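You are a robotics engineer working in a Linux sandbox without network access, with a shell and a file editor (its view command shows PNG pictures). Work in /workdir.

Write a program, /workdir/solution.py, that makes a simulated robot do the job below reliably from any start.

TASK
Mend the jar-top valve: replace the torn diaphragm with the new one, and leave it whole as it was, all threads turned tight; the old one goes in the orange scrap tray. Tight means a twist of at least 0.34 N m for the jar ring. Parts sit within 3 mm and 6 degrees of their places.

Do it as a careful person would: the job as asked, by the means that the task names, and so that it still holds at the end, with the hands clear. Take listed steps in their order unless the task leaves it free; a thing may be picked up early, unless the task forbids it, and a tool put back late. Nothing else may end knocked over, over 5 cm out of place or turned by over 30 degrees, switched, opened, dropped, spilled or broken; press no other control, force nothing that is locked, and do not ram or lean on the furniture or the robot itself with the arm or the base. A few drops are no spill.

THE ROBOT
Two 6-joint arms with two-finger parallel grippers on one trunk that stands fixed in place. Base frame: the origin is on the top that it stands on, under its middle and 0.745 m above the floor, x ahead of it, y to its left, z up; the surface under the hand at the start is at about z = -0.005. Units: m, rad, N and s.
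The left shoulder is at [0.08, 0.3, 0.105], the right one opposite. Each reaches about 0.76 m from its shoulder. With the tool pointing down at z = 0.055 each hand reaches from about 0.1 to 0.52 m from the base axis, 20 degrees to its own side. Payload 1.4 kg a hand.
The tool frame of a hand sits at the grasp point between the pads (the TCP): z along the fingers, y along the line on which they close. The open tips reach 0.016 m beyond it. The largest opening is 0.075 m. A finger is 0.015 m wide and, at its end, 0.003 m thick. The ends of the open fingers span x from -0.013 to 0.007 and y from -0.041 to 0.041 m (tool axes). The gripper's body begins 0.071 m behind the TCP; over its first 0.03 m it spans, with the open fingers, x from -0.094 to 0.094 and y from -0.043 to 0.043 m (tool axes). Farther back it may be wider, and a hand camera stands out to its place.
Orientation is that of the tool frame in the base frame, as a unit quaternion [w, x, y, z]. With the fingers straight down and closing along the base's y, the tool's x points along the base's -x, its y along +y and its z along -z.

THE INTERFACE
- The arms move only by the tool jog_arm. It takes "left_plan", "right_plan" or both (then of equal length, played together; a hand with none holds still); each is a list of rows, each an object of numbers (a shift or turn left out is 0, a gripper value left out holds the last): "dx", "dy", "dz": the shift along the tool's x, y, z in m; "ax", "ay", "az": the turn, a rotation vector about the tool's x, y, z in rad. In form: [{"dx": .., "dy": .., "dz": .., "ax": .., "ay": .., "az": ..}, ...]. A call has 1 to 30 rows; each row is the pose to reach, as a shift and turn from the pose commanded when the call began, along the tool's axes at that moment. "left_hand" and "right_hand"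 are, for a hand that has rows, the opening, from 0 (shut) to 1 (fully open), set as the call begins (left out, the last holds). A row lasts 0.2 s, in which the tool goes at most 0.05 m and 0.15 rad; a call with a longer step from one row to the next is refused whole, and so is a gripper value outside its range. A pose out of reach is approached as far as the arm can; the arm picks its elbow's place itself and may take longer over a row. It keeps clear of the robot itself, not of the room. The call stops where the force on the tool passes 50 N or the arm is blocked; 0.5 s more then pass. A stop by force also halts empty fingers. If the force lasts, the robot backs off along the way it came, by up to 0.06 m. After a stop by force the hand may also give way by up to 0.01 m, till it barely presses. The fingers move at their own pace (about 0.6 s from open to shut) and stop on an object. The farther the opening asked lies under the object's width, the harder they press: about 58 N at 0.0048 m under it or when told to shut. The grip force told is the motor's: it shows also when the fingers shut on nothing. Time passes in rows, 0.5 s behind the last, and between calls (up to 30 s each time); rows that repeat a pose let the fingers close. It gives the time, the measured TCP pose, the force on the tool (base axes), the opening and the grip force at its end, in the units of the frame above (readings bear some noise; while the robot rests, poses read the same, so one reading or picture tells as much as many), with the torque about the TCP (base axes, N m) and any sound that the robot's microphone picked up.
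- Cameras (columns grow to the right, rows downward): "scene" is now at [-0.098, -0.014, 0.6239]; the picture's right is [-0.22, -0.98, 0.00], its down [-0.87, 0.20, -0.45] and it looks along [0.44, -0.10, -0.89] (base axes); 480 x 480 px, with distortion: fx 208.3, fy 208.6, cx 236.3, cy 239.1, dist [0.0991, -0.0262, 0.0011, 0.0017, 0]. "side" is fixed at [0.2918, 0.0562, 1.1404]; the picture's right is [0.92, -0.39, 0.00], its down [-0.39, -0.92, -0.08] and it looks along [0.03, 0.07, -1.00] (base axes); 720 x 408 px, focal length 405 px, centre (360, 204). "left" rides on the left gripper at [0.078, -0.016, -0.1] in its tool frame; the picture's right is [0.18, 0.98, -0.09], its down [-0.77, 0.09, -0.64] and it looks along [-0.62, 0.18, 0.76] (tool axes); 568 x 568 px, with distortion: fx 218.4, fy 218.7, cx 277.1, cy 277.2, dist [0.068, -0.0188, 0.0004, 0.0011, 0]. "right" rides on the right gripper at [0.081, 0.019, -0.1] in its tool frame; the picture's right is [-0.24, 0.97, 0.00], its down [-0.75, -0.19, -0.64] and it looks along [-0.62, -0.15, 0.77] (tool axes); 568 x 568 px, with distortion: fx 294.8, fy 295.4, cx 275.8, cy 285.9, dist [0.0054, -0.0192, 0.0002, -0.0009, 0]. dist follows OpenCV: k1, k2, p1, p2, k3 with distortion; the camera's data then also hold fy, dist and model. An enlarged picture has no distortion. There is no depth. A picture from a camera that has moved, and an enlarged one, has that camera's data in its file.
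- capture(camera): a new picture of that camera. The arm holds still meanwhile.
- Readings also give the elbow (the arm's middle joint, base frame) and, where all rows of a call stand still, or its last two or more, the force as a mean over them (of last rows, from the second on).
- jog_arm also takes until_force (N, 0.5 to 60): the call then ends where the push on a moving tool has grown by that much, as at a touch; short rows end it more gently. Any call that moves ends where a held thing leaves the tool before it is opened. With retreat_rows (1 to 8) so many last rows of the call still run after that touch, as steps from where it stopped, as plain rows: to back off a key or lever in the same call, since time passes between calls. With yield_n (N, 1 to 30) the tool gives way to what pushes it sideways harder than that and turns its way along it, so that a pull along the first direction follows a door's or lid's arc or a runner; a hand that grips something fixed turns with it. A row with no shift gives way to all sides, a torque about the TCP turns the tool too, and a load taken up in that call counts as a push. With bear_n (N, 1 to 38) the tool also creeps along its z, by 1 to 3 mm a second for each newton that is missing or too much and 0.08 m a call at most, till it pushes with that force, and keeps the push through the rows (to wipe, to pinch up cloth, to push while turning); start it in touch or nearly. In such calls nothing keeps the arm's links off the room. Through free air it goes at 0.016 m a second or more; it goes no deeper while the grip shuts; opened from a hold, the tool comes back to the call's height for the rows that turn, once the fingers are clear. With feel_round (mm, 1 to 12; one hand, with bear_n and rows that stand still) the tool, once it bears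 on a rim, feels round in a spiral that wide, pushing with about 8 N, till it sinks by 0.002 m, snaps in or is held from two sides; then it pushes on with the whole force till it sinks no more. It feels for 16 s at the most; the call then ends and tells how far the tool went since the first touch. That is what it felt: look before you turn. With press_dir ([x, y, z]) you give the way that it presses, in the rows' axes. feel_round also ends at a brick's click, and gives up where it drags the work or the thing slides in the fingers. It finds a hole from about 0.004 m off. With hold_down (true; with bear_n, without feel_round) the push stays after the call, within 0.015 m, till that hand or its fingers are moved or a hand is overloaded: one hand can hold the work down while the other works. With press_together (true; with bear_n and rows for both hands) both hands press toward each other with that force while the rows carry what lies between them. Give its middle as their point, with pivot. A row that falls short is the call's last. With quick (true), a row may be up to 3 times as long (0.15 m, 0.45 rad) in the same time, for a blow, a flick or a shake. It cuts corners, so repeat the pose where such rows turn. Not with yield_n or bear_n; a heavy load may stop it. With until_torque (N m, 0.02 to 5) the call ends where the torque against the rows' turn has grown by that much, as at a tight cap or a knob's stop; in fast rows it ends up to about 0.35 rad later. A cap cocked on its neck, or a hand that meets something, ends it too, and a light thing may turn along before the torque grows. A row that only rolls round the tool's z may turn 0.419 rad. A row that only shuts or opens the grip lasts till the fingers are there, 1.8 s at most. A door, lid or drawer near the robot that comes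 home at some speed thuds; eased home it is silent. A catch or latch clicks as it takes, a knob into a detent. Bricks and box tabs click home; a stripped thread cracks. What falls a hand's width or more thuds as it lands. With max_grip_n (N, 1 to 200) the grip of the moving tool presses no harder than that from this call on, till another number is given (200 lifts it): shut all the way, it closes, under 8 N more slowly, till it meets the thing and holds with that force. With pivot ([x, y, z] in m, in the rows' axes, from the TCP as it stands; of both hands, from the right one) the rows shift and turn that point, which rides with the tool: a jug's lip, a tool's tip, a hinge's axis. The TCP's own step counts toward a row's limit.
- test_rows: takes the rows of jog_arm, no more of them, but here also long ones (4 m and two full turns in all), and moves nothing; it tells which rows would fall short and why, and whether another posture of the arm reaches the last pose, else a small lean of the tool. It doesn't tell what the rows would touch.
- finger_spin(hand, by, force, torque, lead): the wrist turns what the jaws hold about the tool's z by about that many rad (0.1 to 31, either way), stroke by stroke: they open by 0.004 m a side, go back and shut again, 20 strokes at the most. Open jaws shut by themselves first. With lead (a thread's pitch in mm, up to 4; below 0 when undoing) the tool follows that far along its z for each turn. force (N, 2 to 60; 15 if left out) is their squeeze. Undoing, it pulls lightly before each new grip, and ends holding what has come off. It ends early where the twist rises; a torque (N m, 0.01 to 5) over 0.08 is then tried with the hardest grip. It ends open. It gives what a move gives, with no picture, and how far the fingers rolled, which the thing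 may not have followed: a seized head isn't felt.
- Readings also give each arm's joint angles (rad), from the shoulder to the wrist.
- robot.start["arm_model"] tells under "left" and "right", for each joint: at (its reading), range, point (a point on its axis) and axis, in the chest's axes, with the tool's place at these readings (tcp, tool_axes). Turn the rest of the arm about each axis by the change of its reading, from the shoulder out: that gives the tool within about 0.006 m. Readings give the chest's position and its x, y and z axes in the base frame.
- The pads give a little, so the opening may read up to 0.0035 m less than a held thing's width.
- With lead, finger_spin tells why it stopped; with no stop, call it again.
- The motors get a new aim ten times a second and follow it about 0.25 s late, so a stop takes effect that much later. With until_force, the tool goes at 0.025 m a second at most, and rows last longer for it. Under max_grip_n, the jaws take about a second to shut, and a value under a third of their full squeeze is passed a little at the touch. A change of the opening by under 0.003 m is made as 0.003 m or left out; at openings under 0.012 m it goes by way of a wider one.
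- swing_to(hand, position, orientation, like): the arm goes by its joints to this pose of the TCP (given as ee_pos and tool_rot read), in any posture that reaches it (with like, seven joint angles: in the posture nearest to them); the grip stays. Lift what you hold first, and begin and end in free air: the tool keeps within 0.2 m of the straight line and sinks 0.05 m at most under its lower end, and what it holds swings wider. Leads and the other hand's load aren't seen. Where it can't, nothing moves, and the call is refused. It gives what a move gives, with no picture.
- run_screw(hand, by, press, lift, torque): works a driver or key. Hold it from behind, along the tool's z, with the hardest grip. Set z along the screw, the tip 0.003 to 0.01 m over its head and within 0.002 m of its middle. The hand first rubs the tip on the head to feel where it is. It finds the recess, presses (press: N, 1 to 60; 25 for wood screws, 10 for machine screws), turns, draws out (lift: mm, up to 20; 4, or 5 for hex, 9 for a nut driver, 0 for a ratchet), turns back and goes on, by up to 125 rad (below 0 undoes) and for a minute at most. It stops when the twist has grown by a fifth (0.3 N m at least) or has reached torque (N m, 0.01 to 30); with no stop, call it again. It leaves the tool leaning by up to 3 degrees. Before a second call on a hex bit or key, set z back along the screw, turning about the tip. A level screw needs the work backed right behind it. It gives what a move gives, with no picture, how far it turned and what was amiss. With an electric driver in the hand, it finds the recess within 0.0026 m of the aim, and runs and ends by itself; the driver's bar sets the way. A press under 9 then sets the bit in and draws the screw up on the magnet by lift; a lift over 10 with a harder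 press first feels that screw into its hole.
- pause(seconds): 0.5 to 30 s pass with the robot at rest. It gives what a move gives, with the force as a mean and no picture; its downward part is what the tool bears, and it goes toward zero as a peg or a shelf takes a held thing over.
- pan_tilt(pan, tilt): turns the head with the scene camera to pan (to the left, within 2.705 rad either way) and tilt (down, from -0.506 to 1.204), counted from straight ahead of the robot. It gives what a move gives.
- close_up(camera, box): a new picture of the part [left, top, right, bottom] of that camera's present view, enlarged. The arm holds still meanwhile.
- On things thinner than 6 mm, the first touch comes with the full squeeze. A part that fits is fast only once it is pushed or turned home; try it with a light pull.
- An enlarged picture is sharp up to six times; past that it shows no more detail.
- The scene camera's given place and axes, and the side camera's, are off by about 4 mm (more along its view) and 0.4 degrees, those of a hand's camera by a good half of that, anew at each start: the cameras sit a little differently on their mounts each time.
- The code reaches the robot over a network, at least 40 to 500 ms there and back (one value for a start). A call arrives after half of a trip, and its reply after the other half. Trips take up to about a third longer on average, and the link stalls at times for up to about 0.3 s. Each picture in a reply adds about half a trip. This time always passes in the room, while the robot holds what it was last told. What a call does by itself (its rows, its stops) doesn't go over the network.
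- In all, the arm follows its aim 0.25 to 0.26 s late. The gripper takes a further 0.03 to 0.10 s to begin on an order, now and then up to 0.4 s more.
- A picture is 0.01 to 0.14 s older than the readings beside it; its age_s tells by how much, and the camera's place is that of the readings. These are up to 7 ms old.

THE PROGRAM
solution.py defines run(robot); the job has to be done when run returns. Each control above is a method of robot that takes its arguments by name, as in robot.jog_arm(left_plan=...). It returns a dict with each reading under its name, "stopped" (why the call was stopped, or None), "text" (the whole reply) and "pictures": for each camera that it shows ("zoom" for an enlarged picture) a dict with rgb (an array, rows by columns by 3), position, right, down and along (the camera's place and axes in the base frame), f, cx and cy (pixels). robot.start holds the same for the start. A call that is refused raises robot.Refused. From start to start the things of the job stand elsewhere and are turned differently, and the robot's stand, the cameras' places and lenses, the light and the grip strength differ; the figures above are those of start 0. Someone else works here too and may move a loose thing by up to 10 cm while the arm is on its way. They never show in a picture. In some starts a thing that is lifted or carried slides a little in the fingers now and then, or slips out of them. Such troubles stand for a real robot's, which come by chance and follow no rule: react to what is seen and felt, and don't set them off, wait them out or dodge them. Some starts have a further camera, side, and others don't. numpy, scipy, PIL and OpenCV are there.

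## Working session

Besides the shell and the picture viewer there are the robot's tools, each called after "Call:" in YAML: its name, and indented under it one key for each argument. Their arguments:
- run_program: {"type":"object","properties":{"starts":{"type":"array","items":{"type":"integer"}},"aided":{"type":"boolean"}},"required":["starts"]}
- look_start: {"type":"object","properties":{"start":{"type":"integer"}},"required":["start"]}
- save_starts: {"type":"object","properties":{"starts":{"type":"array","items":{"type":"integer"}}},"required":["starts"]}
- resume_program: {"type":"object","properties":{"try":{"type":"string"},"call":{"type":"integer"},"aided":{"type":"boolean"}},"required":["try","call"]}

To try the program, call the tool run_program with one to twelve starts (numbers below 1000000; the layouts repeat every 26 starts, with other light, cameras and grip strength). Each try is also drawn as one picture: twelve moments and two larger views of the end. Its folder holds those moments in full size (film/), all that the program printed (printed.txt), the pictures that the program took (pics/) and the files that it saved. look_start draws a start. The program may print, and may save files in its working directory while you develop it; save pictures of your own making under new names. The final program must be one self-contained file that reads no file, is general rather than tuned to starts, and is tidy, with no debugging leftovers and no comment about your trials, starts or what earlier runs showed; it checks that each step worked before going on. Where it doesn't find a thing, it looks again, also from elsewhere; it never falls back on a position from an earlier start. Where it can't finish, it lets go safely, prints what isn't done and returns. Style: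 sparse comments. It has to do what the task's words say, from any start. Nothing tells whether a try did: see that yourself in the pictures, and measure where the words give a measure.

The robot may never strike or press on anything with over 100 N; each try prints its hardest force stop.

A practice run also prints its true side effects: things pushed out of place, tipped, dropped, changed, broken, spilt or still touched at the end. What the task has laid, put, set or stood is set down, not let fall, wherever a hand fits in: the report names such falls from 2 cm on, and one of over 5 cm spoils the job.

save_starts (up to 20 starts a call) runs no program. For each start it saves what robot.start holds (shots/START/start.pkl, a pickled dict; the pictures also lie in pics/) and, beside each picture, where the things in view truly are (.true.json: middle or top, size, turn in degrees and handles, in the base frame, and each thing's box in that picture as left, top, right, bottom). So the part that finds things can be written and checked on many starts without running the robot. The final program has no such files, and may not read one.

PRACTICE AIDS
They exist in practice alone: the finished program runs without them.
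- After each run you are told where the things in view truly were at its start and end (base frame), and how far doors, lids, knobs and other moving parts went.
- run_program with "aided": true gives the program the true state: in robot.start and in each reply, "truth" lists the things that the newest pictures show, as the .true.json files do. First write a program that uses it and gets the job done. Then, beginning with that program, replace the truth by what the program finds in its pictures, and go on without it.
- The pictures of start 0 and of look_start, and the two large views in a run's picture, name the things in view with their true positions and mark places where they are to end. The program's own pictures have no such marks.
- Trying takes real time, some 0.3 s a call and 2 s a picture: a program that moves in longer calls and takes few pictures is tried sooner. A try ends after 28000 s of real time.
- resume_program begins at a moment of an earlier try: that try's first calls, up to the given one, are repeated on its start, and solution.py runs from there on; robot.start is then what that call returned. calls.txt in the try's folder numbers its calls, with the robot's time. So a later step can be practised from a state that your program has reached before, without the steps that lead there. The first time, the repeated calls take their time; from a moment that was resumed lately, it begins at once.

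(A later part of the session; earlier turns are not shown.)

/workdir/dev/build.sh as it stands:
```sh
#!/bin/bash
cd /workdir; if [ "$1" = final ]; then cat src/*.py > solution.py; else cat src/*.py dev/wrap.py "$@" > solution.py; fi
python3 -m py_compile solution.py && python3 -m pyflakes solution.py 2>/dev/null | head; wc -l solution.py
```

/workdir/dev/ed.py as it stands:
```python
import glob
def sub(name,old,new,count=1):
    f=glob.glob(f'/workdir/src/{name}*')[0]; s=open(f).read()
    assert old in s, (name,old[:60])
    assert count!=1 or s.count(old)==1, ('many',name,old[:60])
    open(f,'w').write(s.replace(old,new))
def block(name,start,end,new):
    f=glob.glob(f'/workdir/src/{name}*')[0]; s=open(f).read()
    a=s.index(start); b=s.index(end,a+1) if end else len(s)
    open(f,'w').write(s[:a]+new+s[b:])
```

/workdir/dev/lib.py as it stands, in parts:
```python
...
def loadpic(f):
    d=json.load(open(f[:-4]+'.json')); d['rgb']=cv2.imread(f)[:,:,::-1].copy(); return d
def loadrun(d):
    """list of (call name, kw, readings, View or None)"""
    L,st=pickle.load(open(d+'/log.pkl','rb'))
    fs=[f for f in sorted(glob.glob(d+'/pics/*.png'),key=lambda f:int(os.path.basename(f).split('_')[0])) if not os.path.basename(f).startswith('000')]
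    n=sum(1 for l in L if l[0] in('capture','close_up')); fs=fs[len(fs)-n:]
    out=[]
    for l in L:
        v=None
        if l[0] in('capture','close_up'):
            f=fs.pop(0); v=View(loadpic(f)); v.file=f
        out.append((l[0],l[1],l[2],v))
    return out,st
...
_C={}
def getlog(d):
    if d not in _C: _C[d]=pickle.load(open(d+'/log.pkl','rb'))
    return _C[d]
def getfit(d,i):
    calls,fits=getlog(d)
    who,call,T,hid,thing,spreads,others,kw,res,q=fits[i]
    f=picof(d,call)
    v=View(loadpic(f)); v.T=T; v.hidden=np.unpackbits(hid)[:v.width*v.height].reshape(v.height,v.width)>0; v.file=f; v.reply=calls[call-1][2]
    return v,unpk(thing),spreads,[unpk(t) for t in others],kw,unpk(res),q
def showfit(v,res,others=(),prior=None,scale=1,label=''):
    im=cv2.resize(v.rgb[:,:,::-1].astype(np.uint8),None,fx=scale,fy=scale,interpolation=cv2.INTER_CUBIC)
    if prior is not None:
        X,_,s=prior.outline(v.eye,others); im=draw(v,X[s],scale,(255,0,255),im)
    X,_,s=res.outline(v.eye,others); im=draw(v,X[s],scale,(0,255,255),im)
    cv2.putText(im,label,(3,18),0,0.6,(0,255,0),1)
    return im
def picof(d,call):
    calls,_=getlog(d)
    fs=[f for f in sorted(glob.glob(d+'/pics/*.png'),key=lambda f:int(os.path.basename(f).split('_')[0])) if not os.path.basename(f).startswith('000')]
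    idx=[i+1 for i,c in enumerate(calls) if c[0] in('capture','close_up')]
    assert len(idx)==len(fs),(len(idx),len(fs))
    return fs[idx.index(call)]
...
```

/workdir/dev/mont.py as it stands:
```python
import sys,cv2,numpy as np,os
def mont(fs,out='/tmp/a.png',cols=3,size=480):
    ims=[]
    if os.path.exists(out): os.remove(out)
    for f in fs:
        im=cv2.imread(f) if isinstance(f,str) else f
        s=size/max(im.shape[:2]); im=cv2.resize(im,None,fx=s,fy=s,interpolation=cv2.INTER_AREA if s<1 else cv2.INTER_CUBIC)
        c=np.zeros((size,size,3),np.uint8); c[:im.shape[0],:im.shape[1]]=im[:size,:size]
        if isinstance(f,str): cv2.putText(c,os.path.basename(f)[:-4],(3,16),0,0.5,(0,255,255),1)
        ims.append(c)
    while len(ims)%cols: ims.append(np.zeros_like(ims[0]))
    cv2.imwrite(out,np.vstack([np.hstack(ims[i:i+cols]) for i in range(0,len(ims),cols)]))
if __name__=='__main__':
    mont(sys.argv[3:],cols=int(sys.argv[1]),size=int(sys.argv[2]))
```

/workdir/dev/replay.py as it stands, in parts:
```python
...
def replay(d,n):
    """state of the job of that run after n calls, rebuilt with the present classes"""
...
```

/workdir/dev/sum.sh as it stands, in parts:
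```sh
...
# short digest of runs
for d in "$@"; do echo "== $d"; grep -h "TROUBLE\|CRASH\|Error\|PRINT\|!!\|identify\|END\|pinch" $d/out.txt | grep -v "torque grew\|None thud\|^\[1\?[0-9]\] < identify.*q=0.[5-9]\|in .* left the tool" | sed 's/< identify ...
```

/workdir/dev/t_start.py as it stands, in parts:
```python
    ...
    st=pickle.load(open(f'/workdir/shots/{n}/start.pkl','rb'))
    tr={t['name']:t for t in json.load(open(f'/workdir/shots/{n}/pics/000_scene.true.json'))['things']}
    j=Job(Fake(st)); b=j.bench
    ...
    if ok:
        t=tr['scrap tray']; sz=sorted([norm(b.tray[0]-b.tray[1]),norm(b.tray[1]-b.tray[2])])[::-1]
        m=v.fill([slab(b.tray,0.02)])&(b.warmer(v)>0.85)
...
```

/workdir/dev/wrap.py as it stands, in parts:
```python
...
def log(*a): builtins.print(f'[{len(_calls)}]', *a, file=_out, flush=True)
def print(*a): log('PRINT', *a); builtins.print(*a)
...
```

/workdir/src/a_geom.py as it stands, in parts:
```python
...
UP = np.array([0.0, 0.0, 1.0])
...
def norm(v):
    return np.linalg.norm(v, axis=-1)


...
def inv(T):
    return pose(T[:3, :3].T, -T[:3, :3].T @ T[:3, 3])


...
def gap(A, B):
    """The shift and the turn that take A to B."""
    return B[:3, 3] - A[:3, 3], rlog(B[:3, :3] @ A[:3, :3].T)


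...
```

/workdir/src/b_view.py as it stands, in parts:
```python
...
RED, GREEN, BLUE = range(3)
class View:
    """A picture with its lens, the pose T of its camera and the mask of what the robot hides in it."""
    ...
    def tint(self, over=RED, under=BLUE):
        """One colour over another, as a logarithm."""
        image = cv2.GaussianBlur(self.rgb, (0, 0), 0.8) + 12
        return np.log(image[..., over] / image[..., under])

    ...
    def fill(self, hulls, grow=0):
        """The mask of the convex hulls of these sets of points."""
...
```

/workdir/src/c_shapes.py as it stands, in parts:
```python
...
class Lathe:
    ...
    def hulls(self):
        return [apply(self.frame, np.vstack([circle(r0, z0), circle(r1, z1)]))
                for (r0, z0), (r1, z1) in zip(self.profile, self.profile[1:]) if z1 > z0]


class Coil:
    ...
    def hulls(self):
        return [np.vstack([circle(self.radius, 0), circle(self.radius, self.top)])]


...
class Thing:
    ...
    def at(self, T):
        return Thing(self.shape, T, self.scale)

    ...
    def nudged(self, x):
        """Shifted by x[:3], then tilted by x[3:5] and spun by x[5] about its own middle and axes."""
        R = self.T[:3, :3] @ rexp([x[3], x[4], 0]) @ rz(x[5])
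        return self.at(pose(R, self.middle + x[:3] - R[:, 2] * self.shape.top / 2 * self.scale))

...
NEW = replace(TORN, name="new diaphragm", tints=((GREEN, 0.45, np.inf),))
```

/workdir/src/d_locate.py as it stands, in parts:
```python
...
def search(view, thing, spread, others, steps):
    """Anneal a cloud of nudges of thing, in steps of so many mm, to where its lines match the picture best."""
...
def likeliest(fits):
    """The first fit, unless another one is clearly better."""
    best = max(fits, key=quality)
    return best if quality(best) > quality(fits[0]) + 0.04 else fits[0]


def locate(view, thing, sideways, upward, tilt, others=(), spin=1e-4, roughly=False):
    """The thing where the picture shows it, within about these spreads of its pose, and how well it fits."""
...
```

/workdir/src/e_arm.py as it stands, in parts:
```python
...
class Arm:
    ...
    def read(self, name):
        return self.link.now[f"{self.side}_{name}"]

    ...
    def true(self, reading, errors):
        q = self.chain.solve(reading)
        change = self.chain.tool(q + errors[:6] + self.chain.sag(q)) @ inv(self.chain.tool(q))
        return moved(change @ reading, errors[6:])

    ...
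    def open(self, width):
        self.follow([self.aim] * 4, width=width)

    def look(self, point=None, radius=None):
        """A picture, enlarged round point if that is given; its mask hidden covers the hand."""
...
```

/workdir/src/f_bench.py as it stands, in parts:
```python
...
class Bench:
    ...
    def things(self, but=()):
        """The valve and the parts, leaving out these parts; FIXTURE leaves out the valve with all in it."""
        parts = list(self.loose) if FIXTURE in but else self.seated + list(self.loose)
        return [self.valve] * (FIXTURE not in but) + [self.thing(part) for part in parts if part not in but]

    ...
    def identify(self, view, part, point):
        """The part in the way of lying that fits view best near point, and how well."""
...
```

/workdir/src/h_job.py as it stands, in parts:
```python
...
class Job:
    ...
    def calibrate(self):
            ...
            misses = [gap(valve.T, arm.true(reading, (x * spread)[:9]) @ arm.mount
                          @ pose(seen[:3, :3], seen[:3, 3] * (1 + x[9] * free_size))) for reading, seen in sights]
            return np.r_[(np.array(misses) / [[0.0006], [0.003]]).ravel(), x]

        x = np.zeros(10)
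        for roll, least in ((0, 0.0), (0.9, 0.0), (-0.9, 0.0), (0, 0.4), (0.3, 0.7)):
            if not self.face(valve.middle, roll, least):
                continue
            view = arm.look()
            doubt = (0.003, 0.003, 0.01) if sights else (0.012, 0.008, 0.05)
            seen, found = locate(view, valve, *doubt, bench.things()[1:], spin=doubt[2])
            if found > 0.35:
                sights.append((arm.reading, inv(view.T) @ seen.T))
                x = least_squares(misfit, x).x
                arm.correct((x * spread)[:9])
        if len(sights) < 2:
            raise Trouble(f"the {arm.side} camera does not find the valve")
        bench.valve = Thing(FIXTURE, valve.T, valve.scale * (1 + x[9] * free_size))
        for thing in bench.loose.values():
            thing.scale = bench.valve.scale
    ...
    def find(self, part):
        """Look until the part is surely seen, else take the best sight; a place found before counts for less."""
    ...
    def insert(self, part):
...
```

```bash
cd /workdir/dev && cat > t_tint.py <<'E'
from lib import *
import lib
R=[];T=[]
for d in sorted(glob.glob('/workdir/runs/02[4-7]_*')+glob.glob('/workdir/runs/03[0-5]_*')):
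    if not os.path.exists(d+'/log.pkl'): continue
    calls,fits=getlog(d); out=open(d+'/out.txt').read()
    try:
        a=out.index('bring new'); b=out.index('bring spring into')
    except ValueError: continue
    ids=[int(x) for x in re.findall(r'fit#(\d+) see_part dia q=0\.[5-9]',out[a:b])]
    ids=ids[:1]+ids[-1:]
    m=re.search(r'\[(\d+)\] < identify new diaphragm.*q=0\.[5-9]',out)
    if m: ids.append(max((i for i,f in enumerate(fits) if f[1]==int(m.group(1)) and not f[7]),key=lambda i:fits[i][-1]))
    for i in ids:
        v,th,sp,o,kw,res,q=getfit(d,i)
        cov=v.fill(res.hulls()); m=cov&(v.tint(RED,GREEN)>0.45)
        if m.sum()<50: continue
        R.append([np.median(v.tint(RED,GREEN)[m]),*np.percentile(v.tint(GREEN,BLUE)[m],[50,80]),m.sum()/cov.sum()])
    a=out.find('set_down torn diaphragm into')
    m=re.search(r'fit#(\d+) see_part dia',out[a:]) if a>0 else None
    if m:
        v,th,sp,o,kw,res,q=getfit(d,int(m.group(1)))
        m=~v.fill(res.hulls(),5)&(v.tint(RED,GREEN)>0.45)
        if m.sum()>500: T.append([np.median(v.tint(RED,GREEN)[m]),*np.percentile(v.tint(GREEN,BLUE)[m],[50,10])])
    lib._C.clear()
for f in glob.glob('/workdir/shots/*/pics/000_scene.png'):
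    v=View(loadpic(f)); tr={t['name']:t for t in json.load(open(f[:-4]+'.true.json'))['things']}
    l,t,r,b=tr['scrap tray']['box']; m=np.zeros_like(v.hidden); m[t:b,l:r]=1; m&=v.tint(RED,GREEN)>0.45
    T.append([np.median(v.tint(RED,GREEN)[m]),*np.percentile(v.tint(GREEN,BLUE)[m],[50,10])])
R=np.array(R);T=np.array(T); print(len(R),len(T))
P=[0,1,5,50,95,99,100]
print('NEW RG,GB50,GB80,share'); print(np.percentile(R,P,axis=0).T)
print('TRAY RG,GB50,GB10'); print(np.percentile(T,P,axis=0).T)
E
python3 t_tint.py &
cat > t_cal.py <<'E'
from lib import *
import lib
rng=np.random.default_rng(1)
def relocate(view, thing, doubts, others):
    best = thing, 0.0
    for shift, turn in doubts:
        best = likeliest([best, locate(view, best[0], shift, min(shift, 0.008), turn, others, spin=turn)])
    return best
M={'old':[(0.012,0.05)],'A':[(0.003,0.01),(0.018,0.04),(0.01,0.02)],'B':[(0.003,0.01),(0.018,0.04),(0.012,0.02),(0.008,0.02)]}
bad={k:[] for k in M}; tm={k:0 for k in M}; n=0
for d in sorted(glob.glob('/workdir/runs/02[56]_*')+glob.glob('/workdir/runs/030_*')):
    calls,fits=getlog(d)
    ids=[i for i,f in enumerate(fits) if f[0]=='calibrate']
    for i in rng.choice(ids,4,replace=False):
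        v,th,sp,o,kw,res,q=getfit(d,i); n+=1
        p=res.nudged(rng.normal(size=6)*[.014,.02,.007,.015,.015,.015]); S=p.T@inv(th.T); oo=[t.at(S@t.T) for t in o]
        for k,D in M.items():
            t0=time.time(); r,f=relocate(v,p,D,oo); tm[k]+=time.time()-t0
            if norm(r.middle-res.middle)>0.003: bad[k].append((round(f,2),int(norm(p.middle-res.middle)*1e3),int(norm(r.middle-res.middle)*1e3)))
    lib._C.clear()
for k in M: print(k,n,len(bad[k]),round(tm[k]/n,2),[tuple(map(float,b)) for b in bad[k]])
E
timeout 560 python3 t_cal.py; wait
```

```text
old 144 9 0.16 [(0.39, 36.0, 9.0), (0.36, 45.0, 3.0), (0.37, 42.0, 9.0), (0.39, 50.0, 18.0), (0.39, 23.0, 19.0), (0.42, 43.0, 11.0), (0.37, 23.0, 13.0), (0.36, 44.0, 20.0), (0.3, 53.0, 30.0)]
A 144 0 0.39 []
B 144 0 0.55 []Traceback (most recent call last):
  File "/workdir/dev/t_tint.py", line 15, in <module>
    v,th,sp,o,kw,res,q=getfit(d,i)
                       ~~~~~~^^^^^
  File "/workdir/dev/lib.py", line 37, in getfit
    f=picof(d,call)
  File "/workdir/dev/lib.py", line 51, in picof
    assert len(idx)==len(fs),(len(idx),len(fs))
           ^^^^^^^^^^^^^^^^^
AssertionError: (112, 115)
```

```bash
cd /workdir/dev && sed -i "s#glob.glob('/workdir/runs/03\[0-5\]_\*')#glob.glob('/workdir/runs/03[0125]_*')#" t_tint.py && python3 t_tint.py
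```

```text
240 141
NEW RG,GB50,GB80,share
[[ 0.65  0.67  0.74  0.88  1.04  1.07  1.11]
 [-0.17 -0.13 -0.05  0.1   0.3   0.43  0.47]
 [-0.16 -0.12 -0.04  0.12  0.33  0.46  0.51]
 [ 0.68  0.7   0.74  0.82  0.85  0.87  0.88]]
TRAY RG,GB50,GB10
[[0.48 0.48 0.52 0.61 0.74 0.8  0.86]
 [0.36 0.39 0.45 0.67 1.01 1.05 1.07]
 [0.24 0.25 0.3  0.52 0.77 0.87 0.92]]
```

```bash
cd /workdir/dev && grep -n -E "tint|RED|GREEN|BLUE" ../src/*.py && python3 - <<'E'
s=open('t_tint.py').read()
s=s.replace("*np.percentile(v.tint(GREEN,BLUE)[m],[50,80])","*np.percentile((v.tint(RED,GREEN)-v.tint(GREEN,BLUE))[m],[50,70])").replace("*np.percentile(v.tint(GREEN,BLUE)[m],[50,10])","*np.percentile((v.tint(RED,GREEN)-v.tint(GREEN,BLUE))[m],[50,90])")
exec(s)
E
```

```text
../src/b_view.py:3:RED, GREEN, BLUE = range(3)
../src/b_view.py:46:    def tint(self, over=RED, under=BLUE):
../src/c_shapes.py:168:    tints: tuple = ()    # (colour, least, most) for the logarithm of red over that colour
../src/c_shapes.py:199:            rests=(0, 36, 140, 180), frees=(0, 18, 36, 60, 140), tints=((BLUE, 0.1, 0.8), (GREEN, -0.1, 0.45)))
../src/c_shapes.py:200:NEW = replace(TORN, name="new diaphragm", tints=((GREEN, 0.45, np.inf),))
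../src/f_bench.py:130:        warmth = sample(view.tint(), uv)
../src/f_bench.py:188:        warmth = view.tint()
../src/f_bench.py:194:        orange = (self.warmer(view) > 0.85) & (view.tint(RED, GREEN) > 0.1) & (self.overhang(X) < 0.03)
../src/f_bench.py:198:        yellow = np.log((view.rgb[..., GREEN] + 12) / (view.rgb[..., BLUE] + 12))
../src/f_bench.py:225:            odd = (warmth > 0.6) & (view.tint(RED, GREEN) > 0.32)
../src/f_bench.py:231:            yellow = view.tint(GREEN, BLUE)
../src/f_bench.py:244:        for colour, least, most in part.tints:
../src/f_bench.py:245:            tint = view.tint(RED, colour)
../src/f_bench.py:246:            coloured &= (least < tint) & (tint < most)
240 141
NEW RG,GB50,GB80,share
[[0.65 0.67 0.74 0.88 1.04 1.07 1.11]
 [0.36 0.39 0.51 0.78 1.02 1.05 1.08]
 [0.37 0.4  0.52 0.8  1.06 1.08 1.1 ]
 [0.68 0.7  0.74 0.82 0.85 0.87 0.88]]
TRAY RG,GB50,GB10
[[ 0.48  0.48  0.52  0.61  0.74  0.8   0.86]
 [-0.48 -0.46 -0.33 -0.08  0.17  0.27  0.28]
 [-0.34 -0.33 -0.19  0.04  0.29  0.35  0.37]]
```

```bash
cd /workdir/dev && python3 - <<'E'
from ed import *
sub('b','''RED, GREEN, BLUE = range(3)
''','''# Tints, as weights on the logarithms of red, green and blue.
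WARM, RED, YELLOW, CRIMSON = np.float32([[1, 0, -1], [1, -1, 0], [0, 1, -1], [1, -2, 1]])
''')
sub('b','''    def tint(self, over=RED, under=BLUE):
        """One colour over another, as a logarithm."""
        image = cv2.GaussianBlur(self.rgb, (0, 0), 0.8) + 12
        return np.log(image[..., over] / image[..., under])
''','''    def tint(self, weights):
        return np.log(cv2.GaussianBlur(self.rgb, (0, 0), 0.8) + 12) @ weights
''')
sub('c','# (colour, least, most) for the logarithm of red over that colour','# (tint, least, most)')
sub('c','tints=((BLUE, 0.1, 0.8), (GREEN, -0.1, 0.45))','tints=((WARM, 0.1, 0.8), (RED, -0.1, 0.45))')
sub('c','tints=((GREEN, 0.45, np.inf),)','tints=((RED, 0.45, np.inf), (CRIMSON, 0.25, np.inf))')
sub('f','view.tint()','view.tint(WARM)',2)
sub('f','view.tint(RED, GREEN)','view.tint(RED)',2)
sub('f','np.log((view.rgb[..., GREEN] + 12) / (view.rgb[..., BLUE] + 12))','np.log(view.rgb + 12) @ YELLOW')
sub('f','view.tint(GREEN, BLUE)','view.tint(YELLOW)')
sub('f','''        for colour, least, most in part.tints:
            tint = view.tint(RED, colour)
''','''        for weights, least, most in part.tints:
            tint = view.tint(weights)
''')
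sub('h','''            view = arm.look()
            doubt = (0.003, 0.003, 0.01) if sights else (0.012, 0.008, 0.05)
            seen, found = locate(view, valve, *doubt, bench.things()[1:], spin=doubt[2])
''','''            view, seen, found = arm.look(), valve, 0.0
            for doubt in ((0.003, 0.003, 0.01), (0.018, 0.008, 0.05), (0.01, 0.008, 0.02)):
                seen, found = likeliest([(seen, found), locate(view, seen, *doubt, bench.things()[1:], spin=doubt[2])])
''')
E
cat > /tmp/t3.py <<'E'
import sys; sys.path.insert(0,'/workdir/dev')
from lib import *
import lib
def fitall(v,th,o):
    seen,found=th,0.0
    for doubt in ((0.003, 0.003, 0.01), (0.018, 0.008, 0.05), (0.01, 0.008, 0.02)):
        seen, found = likeliest([(seen, found), locate(v, seen, *doubt, o, spin=doubt[2])])
    return seen,found
d='/workdir/runs/041_start3015'
for i in range(208,213):
    v,th,sp,o,kw,res,q=getfit(d,i); s,f=fitall(v,th,o); print(i,round(q,2),round(f,2),(s.middle-th.middle)*1e3)
E=[]
for d in sorted(glob.glob('/workdir/runs/02[56]_*')):
    calls,fits=getlog(d)
    for i in [i for i,f in enumerate(fits) if f[0]=='calibrate']:
        v,th,sp,o,kw,res,q=getfit(d,i); s,f=fitall(v,th,o); E.append([norm(s.middle-res.middle)*1e3,np.degrees(norm(gap(s.T,res.T)[1])),f-q])
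    lib._C.clear()
print(len(E)); print(np.percentile(E,[0,50,90,99,100],axis=0).T)
from replay import replay
d='/workdir/runs/041_start3015'
j=replay(d,10)
v=View(loadpic(picof(d,11)))
print(j.bench.identify(v,NEW,j.bench.tray.mean(0)+0.015*UP)[1])
E
python3 /tmp/t3.py; python3 - <<'E'
import re
s=open('t_start.py').read().replace('v.tint(RED,GREEN)','v.tint(RED)'); open('t_start.py','w').write(s)
E
python3 t_start.py 36 39; cd ..; dev/build.sh
```

```text
208 0.43 0.63 [-9.64 28.37 14.68]
209 0.29 0.61 [3.65 6.17 0.82]
210 0.15 0.69 [8.4  4.76 2.42]
211 0.42 0.63 [-0.01  3.64  1.99]
212 0.49 0.6 [-1.86 -0.51  8.27]
207
[[ 0.    0.    0.01  0.31  0.78]
 [ 0.    0.    0.01  0.7   1.52]
 [-0.03  0.    0.    0.    0.04]]
0.0
   36 f240 valve#0   5mm tray [-4.86 -0.09] size [-3.21  3.4 ] RG [0.27 0.47] warm 1.61 new [4] leaf 30
   37 f240 valve#0   9mm tray [-8.47 -0.04] size [-5.4   1.23] RG [0.33 0.68] warm 1.91 new [13] leaf 41
   38 f233 valve#0   9mm tray [-0.13 -4.22] size [ 3.39 -4.82] RG [0.44 0.68] warm 2.03 new [5] leaf 33
   39 f185 valve#0   6mm tray [-6.82 -1.95] size [-7.16 -3.13] RG [0.41 0.64] warm 1.66 new [10] leaf 35
1900 solution.py
```

Call:
run_program:
  starts: [3015,5225,7825,5217,7817,5208,7808,5201,5205,5207,5213,5202]

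```text
start 3015: the program ran to its end; ended at 802 s after 508 calls; force stops 0; side effects: none; picture: runs/042_start3015/film.png
truly, at the start (base frame, m): new diaphragm middle [0.433, 0.137, 0.009], turned -74.0 degrees; valve bonnet middle [0.347, 0.129, 0.081], turned -105.0 degrees; jar ring middle [0.347, 0.129, 0.058], turned -105.0 degrees; orange scrap tray top [0.293, -0.169, 0.001], turned -117.0 degrees; scrap tray middle [0.293, -0.169, 0.012], turned -117.0 degrees; leaflet middle [0.545, 0.002, 0.13], turned -107.0 degrees
truly, at the end (base frame, m): new diaphragm middle [0.347, 0.129, 0.057], turned -14.0 degrees; valve bonnet middle [0.347, 0.129, 0.081], turned -105.0 degrees; jar ring middle [0.347, 0.129, 0.058], turned -144.0 degrees; torn diaphragm middle [0.292, -0.17, 0.013], turned -45.0 degrees; orange scrap tray top [0.293, -0.169, 0.001], turned -117.0 degrees; scrap tray middle [0.293, -0.169, 0.012], turned -117.0 degrees

start 5225: the program ran to its end; ended at 736 s after 518 calls; force stops 0; side effects: none; picture: runs/042_start5225/film.png
truly, at the start (base frame, m): new diaphragm middle [0.433, 0.137, 0.009], turned -74.0 degrees; valve bonnet middle [0.347, 0.129, 0.081], turned -105.0 degrees; jar ring middle [0.347, 0.129, 0.058], turned -105.0 degrees; orange scrap tray top [0.293, -0.169, 0.001], turned -117.0 degrees; scrap tray middle [0.293, -0.169, 0.012], turned -117.0 degrees; leaflet middle [0.545, 0.002, 0.13], turned -107.0 degrees
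truly, at the end (base frame, m): new diaphragm middle [0.348, 0.128, 0.057], turned -15.0 degrees; valve bonnet middle [0.347, 0.128, 0.081], turned -105.0 degrees; jar ring middle [0.347, 0.129, 0.058], turned -146.0 degrees; torn diaphragm middle [0.292, -0.171, 0.013], turned 151.0 degrees; orange scrap tray top [0.293, -0.169, 0.001], turned -117.0 degrees; scrap tray middle [0.293, -0.169, 0.012], turned -117.0 degrees

start 7825: the program ran to its end; ended at 761 s after 505 calls; force stops 0; side effects: none; picture: runs/042_start7825/film.png
truly, at the start (base frame, m): new diaphragm middle [0.433, 0.137, 0.009], turned -74.0 degrees; valve bonnet middle [0.347, 0.129, 0.081], turned -105.0 degrees; jar ring middle [0.347, 0.129, 0.058], turned -105.0 degrees; orange scrap tray top [0.293, -0.169, 0.001], turned -117.0 degrees; scrap tray middle [0.293, -0.169, 0.012], turned -117.0 degrees; leaflet middle [0.545, 0.002, 0.13], turned -107.0 degrees
truly, at the end (base frame, m): new diaphragm middle [0.347, 0.129, 0.057], turned -15.0 degrees; valve bonnet middle [0.347, 0.129, 0.081], turned -105.0 degrees; jar ring middle [0.347, 0.129, 0.058], turned -148.0 degrees; torn diaphragm middle [0.292, -0.171, 0.013], turned 135.0 degrees; orange scrap tray top [0.293, -0.169, 0.001], turned -117.0 degrees; scrap tray middle [0.293, -0.169, 0.012], turned -117.0 degrees

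start 5217: the program ran to its end; ended at 797 s after 412 calls; force stops 0; side effects: none; picture: runs/042_start5217/film.png
truly, at the start (base frame, m): new diaphragm middle [0.383, 0.154, 0.001], turned 101.0 degrees; valve bonnet middle [0.272, 0.117, 0.068], turned -95.0 degrees; jar ring middle [0.272, 0.117, 0.048], turned 26.0 degrees; orange scrap tray top [0.264, -0.177, -0.006], turned -92.0 degrees; scrap tray middle [0.264, -0.177, 0.005], turned -92.0 degrees; leaflet middle [0.559, 0.102, 0.132], turned -97.0 degrees
truly, at the end (base frame, m): new diaphragm middle [0.273, 0.117, 0.046], turned 130.0 degrees; valve bonnet middle [0.272, 0.117, 0.068], turned 4.0 degrees; jar ring middle [0.272, 0.117, 0.047], turned -86.0 degrees; torn diaphragm middle [0.265, -0.178, 0.005], turned -156.0 degrees; orange scrap tray top [0.264, -0.177, -0.006], turned -92.0 degrees; scrap tray middle [0.264, -0.177, 0.005], turned -92.0 degrees; leaflet middle [0.559, 0.102, 0.132], turned -97.0 degrees

start 7817: the program ran to its end; ended at 735 s after 405 calls; force stops 0; side effects: none; picture: runs/042_start7817/film.png
truly, at the start (base frame, m): new diaphragm middle [0.383, 0.154, 0.001], turned 101.0 degrees; valve bonnet middle [0.272, 0.117, 0.068], turned -95.0 degrees; jar ring middle [0.272, 0.117, 0.048], turned 26.0 degrees; orange scrap tray top [0.264, -0.177, -0.006], turned -92.0 degrees; scrap tray middle [0.264, -0.177, 0.005], turned -92.0 degrees; leaflet middle [0.559, 0.102, 0.132], turned -97.0 degrees
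truly, at the end (base frame, m): new diaphragm middle [0.272, 0.117, 0.046], turned 150.0 degrees; valve bonnet middle [0.273, 0.117, 0.068], turned -98.0 degrees; jar ring middle [0.272, 0.117, 0.047], turned -73.0 degrees; torn diaphragm middle [0.266, -0.177, 0.005], turned -156.0 degrees; orange scrap tray top [0.264, -0.177, -0.006], turned -92.0 degrees; scrap tray middle [0.264, -0.177, 0.005], turned -92.0 degrees; leaflet middle [0.559, 0.102, 0.132], turned -97.0 degrees

start 5208: the program ran to its end; ended at 635 s after 424 calls; force stops 0; side effects: none; picture: runs/042_start5208/film.png
truly, at the start (base frame, m): new diaphragm middle [0.443, 0.168, 0.006], turned 92.0 degrees; valve bonnet middle [0.352, 0.21, 0.075], turned -96.0 degrees; jar ring middle [0.352, 0.21, 0.054], turned 74.0 degrees; orange scrap tray top [0.326, -0.121, -0.001], turned -98.0 degrees; scrap tray middle [0.326, -0.121, 0.009], turned -98.0 degrees; leaflet middle [0.708, 0.203, 0.133], turned -94.0 degrees
truly, at the end (base frame, m): new diaphragm middle [0.352, 0.209, 0.052], turned 106.0 degrees; valve bonnet middle [0.352, 0.209, 0.075], turned -97.0 degrees; jar ring middle [0.352, 0.21, 0.053], turned -125.0 degrees; torn diaphragm middle [0.327, -0.12, 0.01], turned -112.0 degrees; orange scrap tray top [0.326, -0.121, -0.001], turned -98.0 degrees; scrap tray middle [0.326, -0.121, 0.009], turned -98.0 degrees

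start 7808: the program ran to its end; ended at 679 s after 426 calls; force stops 0; side effects: none; picture: runs/042_start7808/film.png
truly, at the start (base frame, m): new diaphragm middle [0.443, 0.168, 0.006], turned 92.0 degrees; valve bonnet middle [0.352, 0.21, 0.075], turned -96.0 degrees; jar ring middle [0.352, 0.21, 0.054], turned 74.0 degrees; orange scrap tray top [0.326, -0.121, -0.001], turned -98.0 degrees; scrap tray middle [0.326, -0.121, 0.009], turned -98.0 degrees; leaflet middle [0.708, 0.203, 0.133], turned -94.0 degrees
truly, at the end (base frame, m): new diaphragm middle [0.352, 0.209, 0.052], turned 92.0 degrees; valve bonnet middle [0.351, 0.209, 0.075], turned -97.0 degrees; jar ring middle [0.352, 0.21, 0.053], turned -137.0 degrees; torn diaphragm middle [0.327, -0.12, 0.01], turned -111.0 degrees; orange scrap tray top [0.326, -0.121, -0.001], turned -98.0 degrees; scrap tray middle [0.326, -0.121, 0.009], turned -98.0 degrees

start 5201: the program ran to its end; ended at 730 s after 476 calls; force stops 0; side effects: none; picture: runs/042_start5201/film.png
truly, at the start (base frame, m): new diaphragm middle [0.0, 0.089, 0.002], turned 96.0 degrees; valve bonnet middle [0.28, 0.121, 0.07], turned -98.0 degrees; jar ring middle [0.28, 0.121, 0.049], turned 61.0 degrees; orange scrap tray top [0.241, -0.178, -0.006], turned -81.0 degrees; scrap tray middle [0.241, -0.178, 0.005], turned -81.0 degrees; leaflet middle [0.494, 0.022, 0.13], turned -99.0 degrees
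truly, at the end (base frame, m): new diaphragm middle [0.281, 0.121, 0.047], turned -68.0 degrees; valve bonnet middle [0.28, 0.121, 0.07], turned -98.0 degrees; jar ring middle [0.28, 0.121, 0.048], turned -122.0 degrees; torn diaphragm middle [0.241, -0.18, 0.006], turned -158.0 degrees; orange scrap tray top [0.241, -0.178, -0.006], turned -81.0 degrees; scrap tray middle [0.241, -0.178, 0.005], turned -81.0 degrees; leaflet middle [0.494, 0.022, 0.13], turned -99.0 degrees

start 5205: the program ran to its end; ended at 783 s after 471 calls; force stops 0; side effects: none; picture: runs/042_start5205/film.png
truly, at the start (base frame, m): new diaphragm middle [0.021, -0.113, 0.004], turned -123.0 degrees; valve bonnet middle [0.318, 0.089, 0.077], turned -123.0 degrees; jar ring middle [0.318, 0.089, 0.054], turned -123.0 degrees; orange scrap tray top [0.162, -0.192, -0.004], turned -134.0 degrees; scrap tray middle [0.162, -0.192, 0.006], turned -134.0 degrees; leaflet middle [0.541, 0.036, 0.132], turned -123.0 degrees
truly, at the end (base frame, m): new diaphragm middle [0.318, 0.09, 0.053], turned -139.0 degrees; valve bonnet middle [0.318, 0.089, 0.077], turned -124.0 degrees; jar ring middle [0.318, 0.089, 0.054], turned -161.0 degrees; torn diaphragm middle [0.165, -0.193, 0.008], turned 161.0 degrees; orange scrap tray top [0.162, -0.192, -0.004], turned -134.0 degrees; scrap tray middle [0.162, -0.192, 0.006], turned -134.0 degrees

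start 5207: the program ran to its end; ended at 665 s after 440 calls; force stops 0; side effects: none; picture: runs/042_start5207/film.png
truly, at the start (base frame, m): new diaphragm middle [0.274, 0.126, 0.008], turned 90.0 degrees; valve bonnet middle [0.302, 0.064, 0.075], turned -120.0 degrees; jar ring middle [0.302, 0.064, 0.054], turned -120.0 degrees; orange scrap tray top [0.225, -0.176, 0.0], turned 156.0 degrees; scrap tray middle [0.225, -0.176, 0.011], turned 156.0 degrees; leaflet middle [0.53, 0.003, 0.137], turned -123.0 degrees
truly, at the end (base frame, m): new diaphragm middle [0.302, 0.064, 0.052], turned 16.0 degrees; valve bonnet middle [0.301, 0.064, 0.075], turned -120.0 degrees; jar ring middle [0.302, 0.064, 0.054], turned -137.0 degrees; torn diaphragm middle [0.227, -0.175, 0.012], turned -106.0 degrees; orange scrap tray top [0.225, -0.176, 0.0], turned 156.0 degrees; scrap tray middle [0.225, -0.176, 0.011], turned 156.0 degrees

start 5213: the program ran to its end; ended at 740 s after 470 calls; force stops 0; side effects: none; picture: runs/042_start5213/film.png
truly, at the start (base frame, m): new diaphragm middle [0.243, -0.093, 0.003], turned 30.0 degrees; valve bonnet middle [0.256, 0.09, 0.075], turned -105.0 degrees; jar ring middle [0.256, 0.09, 0.053], turned -64.0 degrees; orange scrap tray top [0.194, -0.218, -0.005], turned -100.0 degrees; scrap tray middle [0.194, -0.218, 0.005], turned -100.0 degrees; leaflet middle [0.56, 0.053, 0.123], turned -114.0 degrees
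truly, at the end (base frame, m): new diaphragm middle [0.256, 0.09, 0.051], turned 29.0 degrees; valve bonnet middle [0.255, 0.09, 0.075], turned -104.0 degrees; jar ring middle [0.256, 0.09, 0.052], turned -87.0 degrees; torn diaphragm middle [0.195, -0.219, 0.007], turned -180.0 degrees; orange scrap tray top [0.194, -0.219, -0.005], turned -100.0 degrees; scrap tray middle [0.194, -0.219, 0.005], turned -100.0 degrees; leaflet middle [0.56, 0.053, 0.123], turned -114.0 degrees

start 5202: the program ran to its end; ended at 733 s after 500 calls; force stops 0; side effects: none; picture: runs/042_start5202/film.png
truly, at the start (base frame, m): new diaphragm middle [0.593, -0.22, 0.006], turned 0.0 degrees; valve bonnet middle [0.294, 0.145, 0.073], turned -86.0 degrees; jar ring middle [0.294, 0.145, 0.052], turned -86.0 degrees; orange scrap tray top [0.306, -0.111, -0.002], turned -2.0 degrees; scrap tray middle [0.306, -0.111, 0.009], turned -2.0 degrees; leaflet middle [0.609, 0.126, 0.125], turned -89.0 degrees
truly, at the end (base frame, m): new diaphragm middle [0.294, 0.144, 0.051], turned 61.0 degrees; valve bonnet middle [0.294, 0.145, 0.073], turned -86.0 degrees; jar ring middle [0.294, 0.145, 0.052], turned -77.0 degrees; torn diaphragm middle [0.303, -0.113, 0.01], turned -85.0 degrees; orange scrap tray top [0.306, -0.111, -0.002], turned -2.0 degrees; scrap tray middle [0.306, -0.111, 0.009], turned -2.0 degrees; leaflet middle [0.609, 0.126, 0.125], turned -89.0 degrees
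```

```bash
cd /workdir && for d in runs/042_*; do echo "== $(basename $d) cal $(grep 'calibrate fix' $d/out.txt | grep -o 'q=[0-9.]*' | sort | head -1)"; grep -E "TROUBLE|identify|!!|PRINT|CRASH" $d/out.txt | cut -c1-130; done; sed -n '/bring bonnet into/,/bring jar ring into/p' runs/042_start5217/out.txt | grep -v "see_valve" | cut -c1-170 | head -24
```

```text
== 042_start3015 cal q=0.11
[10] < identify new diaphragm [438.7 136.2   8.5] lean 0 q=0.46 (1.6s)
== 042_start5201 cal q=0.10
[10] < identify new diaphragm [ 3.4 86.2 10.9] lean 1 q=0.55 (2.1s)
== 042_start5202 cal q=0.18
[10] < identify new diaphragm [ 588.1 -221.3   10.1] lean 1 q=0.56 (1.9s)
[301] TROUBLE in pick the bonnet is not where it was
[305] < identify bonnet [393.8 167.9  19.4] lean 0 q=0.57 (3.1s)
[404] !! jog_arm stopped in row 12 (left hand): the torque grew by the amount asked; the commanded pose is now the measured one No
== 042_start5205 cal q=0.08
[10] < identify new diaphragm [  24.1 -117.     7.4] lean 2 q=0.70 (2.2s)
[251] TROUBLE in insert the spring is not seen in the fingers
== 042_start5207 cal q=0.07
[10] < identify new diaphragm [273.1 122.6   5.8] lean 4 q=0.61 (1.8s)
[214] TROUBLE in pick the spring is not where it was
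[218] < identify spring [319.8 302.    4.1] lean 1 q=0.62 (4.4s)
== 042_start5208 cal q=0.17
[10] < identify new diaphragm [444.  166.8   8. ] lean 0 q=0.60 (2.0s)
== 042_start5213 cal q=0.13
[10] < identify new diaphragm [236.6 -92.1   7.3] lean 0 q=0.64 (1.9s)
== 042_start5217 cal q=0.12
[10] < identify new diaphragm [377.7 155.3   5.3] lean 0 q=0.61 (2.0s)
[99] !! jog_arm stopped in row 4 (left hand): the held thing left the tool; the commanded pose is now the measured one None 
[99] TROUBLE in set_down stopped in row 4 (left hand): the held thing left the tool; the commanded pose is now the measured one
[103] < identify bonnet [ 96.6 125.7  21. ] lean 0 q=0.60 (2.8s)
== 042_start5225 cal q=0.13
[10] < identify new diaphragm [433.2 137.6   9.7] lean 0 q=0.48 (1.5s)
[289] TROUBLE in insert the spring is not seen in the fingers
[292] TROUBLE in set_down the spring is not seen in the fingers
[297] < identify spring [288.7 189.7   5.5] lean 0 q=0.76 (4.3s)
== 042_start7808 cal q=0.10
[10] < identify new diaphragm [454.  165.4   6.6] lean 1 q=0.62 (1.9s)
== 042_start7817 cal q=0.16
[10] < identify new diaphragm [377.4 151.    5.5] lean 0 q=0.62 (2.0s)
== 042_start7825 cal q=0.09
[10] < identify new diaphragm [441.7 140.1   9.8] lean 0 q=0.45 (1.7s)
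[256] > bring bonnet into the valve
[256] < plan left h -51 lean 0 into the valve (np.float64(0.0),) 
[256] > use left
[256] > pick bonnet into the valve
[256] < plan left h -51 lean 0 into the valve (np.float64(0.0),) 
[257] < follow l at [ 98.8 125.   80.4] h -51 lean 0 err [ 2.1 -0.7  2.9] [-0.3  0.2  0. ] F [0.6 0.1 0. ] Mz -0.01 w 42.4 
[258]   fit#176 see_part bonnet q=0.54 d [-1.7  0.4  2. ] dt 0.7 rel [-171.7    6.7   28. ] low [  11.5 -183.8    3.2] lean 0.6
[258]   fit#177 see_part bonnet q=0.54 d [-1.7  0.4  2. ] dt 0.7 rel [-171.7    6.7   28.1] low [  11.5 -183.8    3.3] lean 0.6
[259] < follow l at [ 96.7 126.4  73. ] h -51 lean 0 err [1.8 0.2 3.5] [-0.3  0.1  0. ] F [ 1.6 -0.6  0.4] Mz -0.01 w 42.4 
[260] < follow l at [ 94.5 126.6  70.8] h -51 lean 0 err [-0.4  0.4  1.3] [-0.2  0.2  0. ] F [ 0.6 -0.2  0.4] Mz 0.0 w 42.4 
[261] < follow l at [ 93.3 126.   42. ] h -51 lean 1 err [-1.6 -0.2  1.8] [-0.4  0.2 -0.1] F [0.1 1.  2.6] Mz -0.07 w 42.4 
[262] < follow l at [ 94.1 127.5  39.1] h -51 lean 1 err [-0.8  1.3 -1.1] [0.7 0.4 0. ] F [-1.2  1.9 -0.9] Mz 0.01 w 42.4 
[263] < follow l at [ 95.3 126.6  39.4] h -51 lean 0 err [ 0.4  0.4 -0.8] [0.4 0.  0.1] F [-0.8 -0.2 -0.4] Mz 0.02 w 42.4 
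[264]   fit#178 see_part bonnet q=0.54 d [ 0.4 -0.1  0.2] dt 0.3 rel [-171.3    6.7   28.2] low [  11.6 -183.3    3.4] lean 0.9
[264]   fit#179 see_part bonnet q=0.54 d [ 0.4 -0.1  0.2] dt 0.3 rel [-171.3    6.7   28.2] low [  11.6 -183.3    3.4] lean 0.9
[265] < follow l at [ 95.1 126.7  39.4] h -51 lean 0 err [-0.2  0.6 -0.9] [0.4 0.  0. ] F [-0.9 -1.2 -0.8] Mz 0.01 w 42.4 
[266] < follow l at [ 96.1 125.7  40.1] h -51 lean 0 err [ 0.8 -0.5 -0.3] [ 0.1 -0.2  0.1] F [-0.6  0.4  0.1] Mz 0.01 w 21.6 
[267]   fit#180 see_load bonnet q=0.57 d [ 0.1 -0.2 -0.2] dt 0.1 rel [-170.9    6.7   28. ] low [  11.5 -182.9    3.1] lean 0.8
[267]   fit#181 see_load bonnet q=0.57 d [ 0.2 -0.2 -0.3] dt 0.1 rel [-170.9    6.7   27.9] low [  11.5 -182.9    3.1] lean 0.8
[268] < follow l at [ 97.  124.9  54. ] h -51 lean 0 err [ 1.7 -1.3 -2.3] [ 0.3 -0.2  0.1] F [ 0.5  0.5 -1.8] Mz 0.01 w 21.6 
[268] > insert bonnet
[269] < follow l at [268.3 116.4 132.2] h -51 lean 1 err [ 1.6 -3.2 -1.4] [-0.2 -0.7  0.1] F [-2.4  1.5 -1.8] Mz 0.0 w 21.6 
[270]   fit#182 see_load bonnet q=0.57 d [-0.  0.  0.] dt 0.0 rel [  1.5  -2.5 120.1] low [  3.3   2.6 101.5] lean 1.0
[270]   fit#183 see_load bonnet q=0.57 d [-0.  0.  0.] dt 0.0 rel [  1.5  -2.5 120.1] low [  3.3   2.6 101.5] lean 1.0
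```

```bash
cd /workdir && for r in 5205 5225; do sed -n '/bring spring into/,/bring bonnet into/p' runs/042_start$r/out.txt | grep -v "see_valve" | cut -c1-150 | grep -B7 -A1 "TROUBLE" | head -22; echo; done
```

```text
[248]   fit#154 see_load spring q=0.50 d [-0.2  0.4 -0. ] dt 1.0 rel [-57.3 129.8  12.1] low [ -75.5 -114.6    1. ] lean 1.0
[248]   fit#155 see_load spring q=0.50 d [-0.3  0.3  0. ] dt 1.6 rel [-57.4 129.7  12.1] low [ -75.5 -114.6    1.1] lean 1.6
[249] < follow l at [265.3 219.3  30.6] h 4 lean 0 err [-1.4  0.1 -4.1] [0.  0.3 0.2] F [-0.2  0.6 -0.8] Mz -0.01 w 19.4 
[249] > insert spring
[250] < follow l at [327.5  90.6 115.2] h 4 lean 1 err [ 3.1  1.3 -0.5] [ 0.1 -0.1 -0.1] F [1.4 0.3 1.1] Mz -0.01 w 19.4 
[251]   fit#156 see_load spring q=0.32 d [-0.1  0.1  0.4] dt 0.9 rel [  3.4   1.  110.7] low [-2.8  1.6 96.9] lean 1.2
[251]   fit#157 see_load spring q=0.35 d [ 0.2 -0.  -0.3] dt 6.0 rel [  3.7   0.8 109.9] low [-3.5  1.4 96.2] lean 6.3
[251] TROUBLE in insert the spring is not seen in the fingers
[251] > recover spring

[283] < follow l at [347.4 127.7  89.4] h -2 lean 0 err [-0.6 -0.1  0.4] [ 0.1 -0.   0. ] F [-6.1  3.3 -2. ] Mz 0.01 w 18.4 
[285]   fit#164 see_load spring q=0.29 d [ 0.   0.1 -0.1] dt 0.7 rel [-0.3 -0.3 84.5] low [ 0.4 -0.3 74.4] lean 0.5
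[285]   fit#165 see_load spring q=0.35 d [-0.1  0.1 -0.4] dt 13.9 rel [-0.3 -0.2 84.2] low [ 0.8 -2.8 74.4] lean 14.0
[286] < follow l at [345.3 128.7  88.6] h -2 lean 14 err [-0.1  0.7 -0.7] [-0.1  0.4 -0. ] F [ 1.2 -1.  -1.8] Mz 0.03 w 18.4 
[287] < follow l at [344.9 127.8  88.7] h -3 lean 14 err [-0.5 -0.2 -0.6] [-0.1  0.4 -0.1] F [-0.5  0.8 -0.8] Mz -0.03 w 18.4 
[289]   fit#168 see_load spring q=0.31 d [0.1 0.1 0.9] dt 0.9 rel [-0.8 -0.2 84. ] low [ 0.2 -0.9 73.9] lean 1.0
[289]   fit#169 see_load spring q=0.35 d [0.  0.1 0.7] dt 16.1 rel [-0.8 -0.2 83.7] low [ 1.1  1.8 74. ] lean 15.7
[289] TROUBLE in insert the spring is not seen in the fingers
[289] > recover spring
[290] < follow l at [345.6 127.2  95. ] h -3 lean 14 err [ 0.2 -0.8 -0.3] [ 0.3  0.  -0.2] F [ 3.7 -2.2  0.2] Mz -0.01 w 18.4 
[290] > set_down spring [286. 192.  -5.] 
[291] < follow l at [283.2 190.4  43.4] h -3 lean 15 err [-1.3 -0.6  3.3] [ 0.1 -0.4  0.1] F [-0.8  0.3  1.8] Mz 0.02 w 18.4 
[292]   fit#170 see_load spring q=0.27 d [0.  0.1 1.7] dt 1.2 rel [-62.4  62.4  39.4] low [-43.9 -76.7  29.3] lean 0.9
[292]   fit#171 see_load spring q=0.33 d [-0.   0.2  1.4] dt 8.1 rel [-62.5  62.6  39.2] low [-43.6 -77.9  29.1] lean 7.7
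[292] TROUBLE in set_down the spring is not seen in the fingers
[293] < follow l at [282.6 189.9  16.9] h -3 lean 15 err [-1.9 -1.1  4.1] [ 0.1 -0.5  0. ] F [-2.2  0.8  3.1] Mz -0.04 w 18.4 
```

```bash
cd /workdir/dev && python3 - <<'E'
from lib import *
ims=[]
for d,ids in (('5205',(154,156)),('5225',(164,165,168,170))):
  for i in ids:
    v,t,sp,o,kw,res,q=getfit('/workdir/runs/042_start'+d,i); im=showfit(v,res,o,None,label=f'{d} #{i} q={q:.2f}'); ims.append(im)
mont(ims,cols=3,size=480)
E
cd ..; python3 - <<'E'
import glob,re,numpy as np
Q=[];M=[]
for f in sorted(glob.glob('runs/02[56]*/out.txt')+glob.glob('runs/03[0]*/out.txt')+glob.glob('runs/04[12]*/out.txt')):
    q=[float(x) for x in re.findall(r'see_load spring q=([\d.]+)',open(f).read())][::2]
    Q+=q; M.append(min(q))
print(np.percentile(Q,[0,1,5,25,50,75,100])); print(sorted(M)[:20],len(M))
E
```

```text
[0.27 0.32 0.44 0.53 0.58 0.64 0.77]
[0.27, 0.32, 0.32, 0.36, 0.39, 0.41, 0.43, 0.44, 0.44, 0.45, 0.45, 0.46, 0.46, 0.46, 0.46, 0.47, 0.47, 0.48, 0.49, 0.49] 49
```

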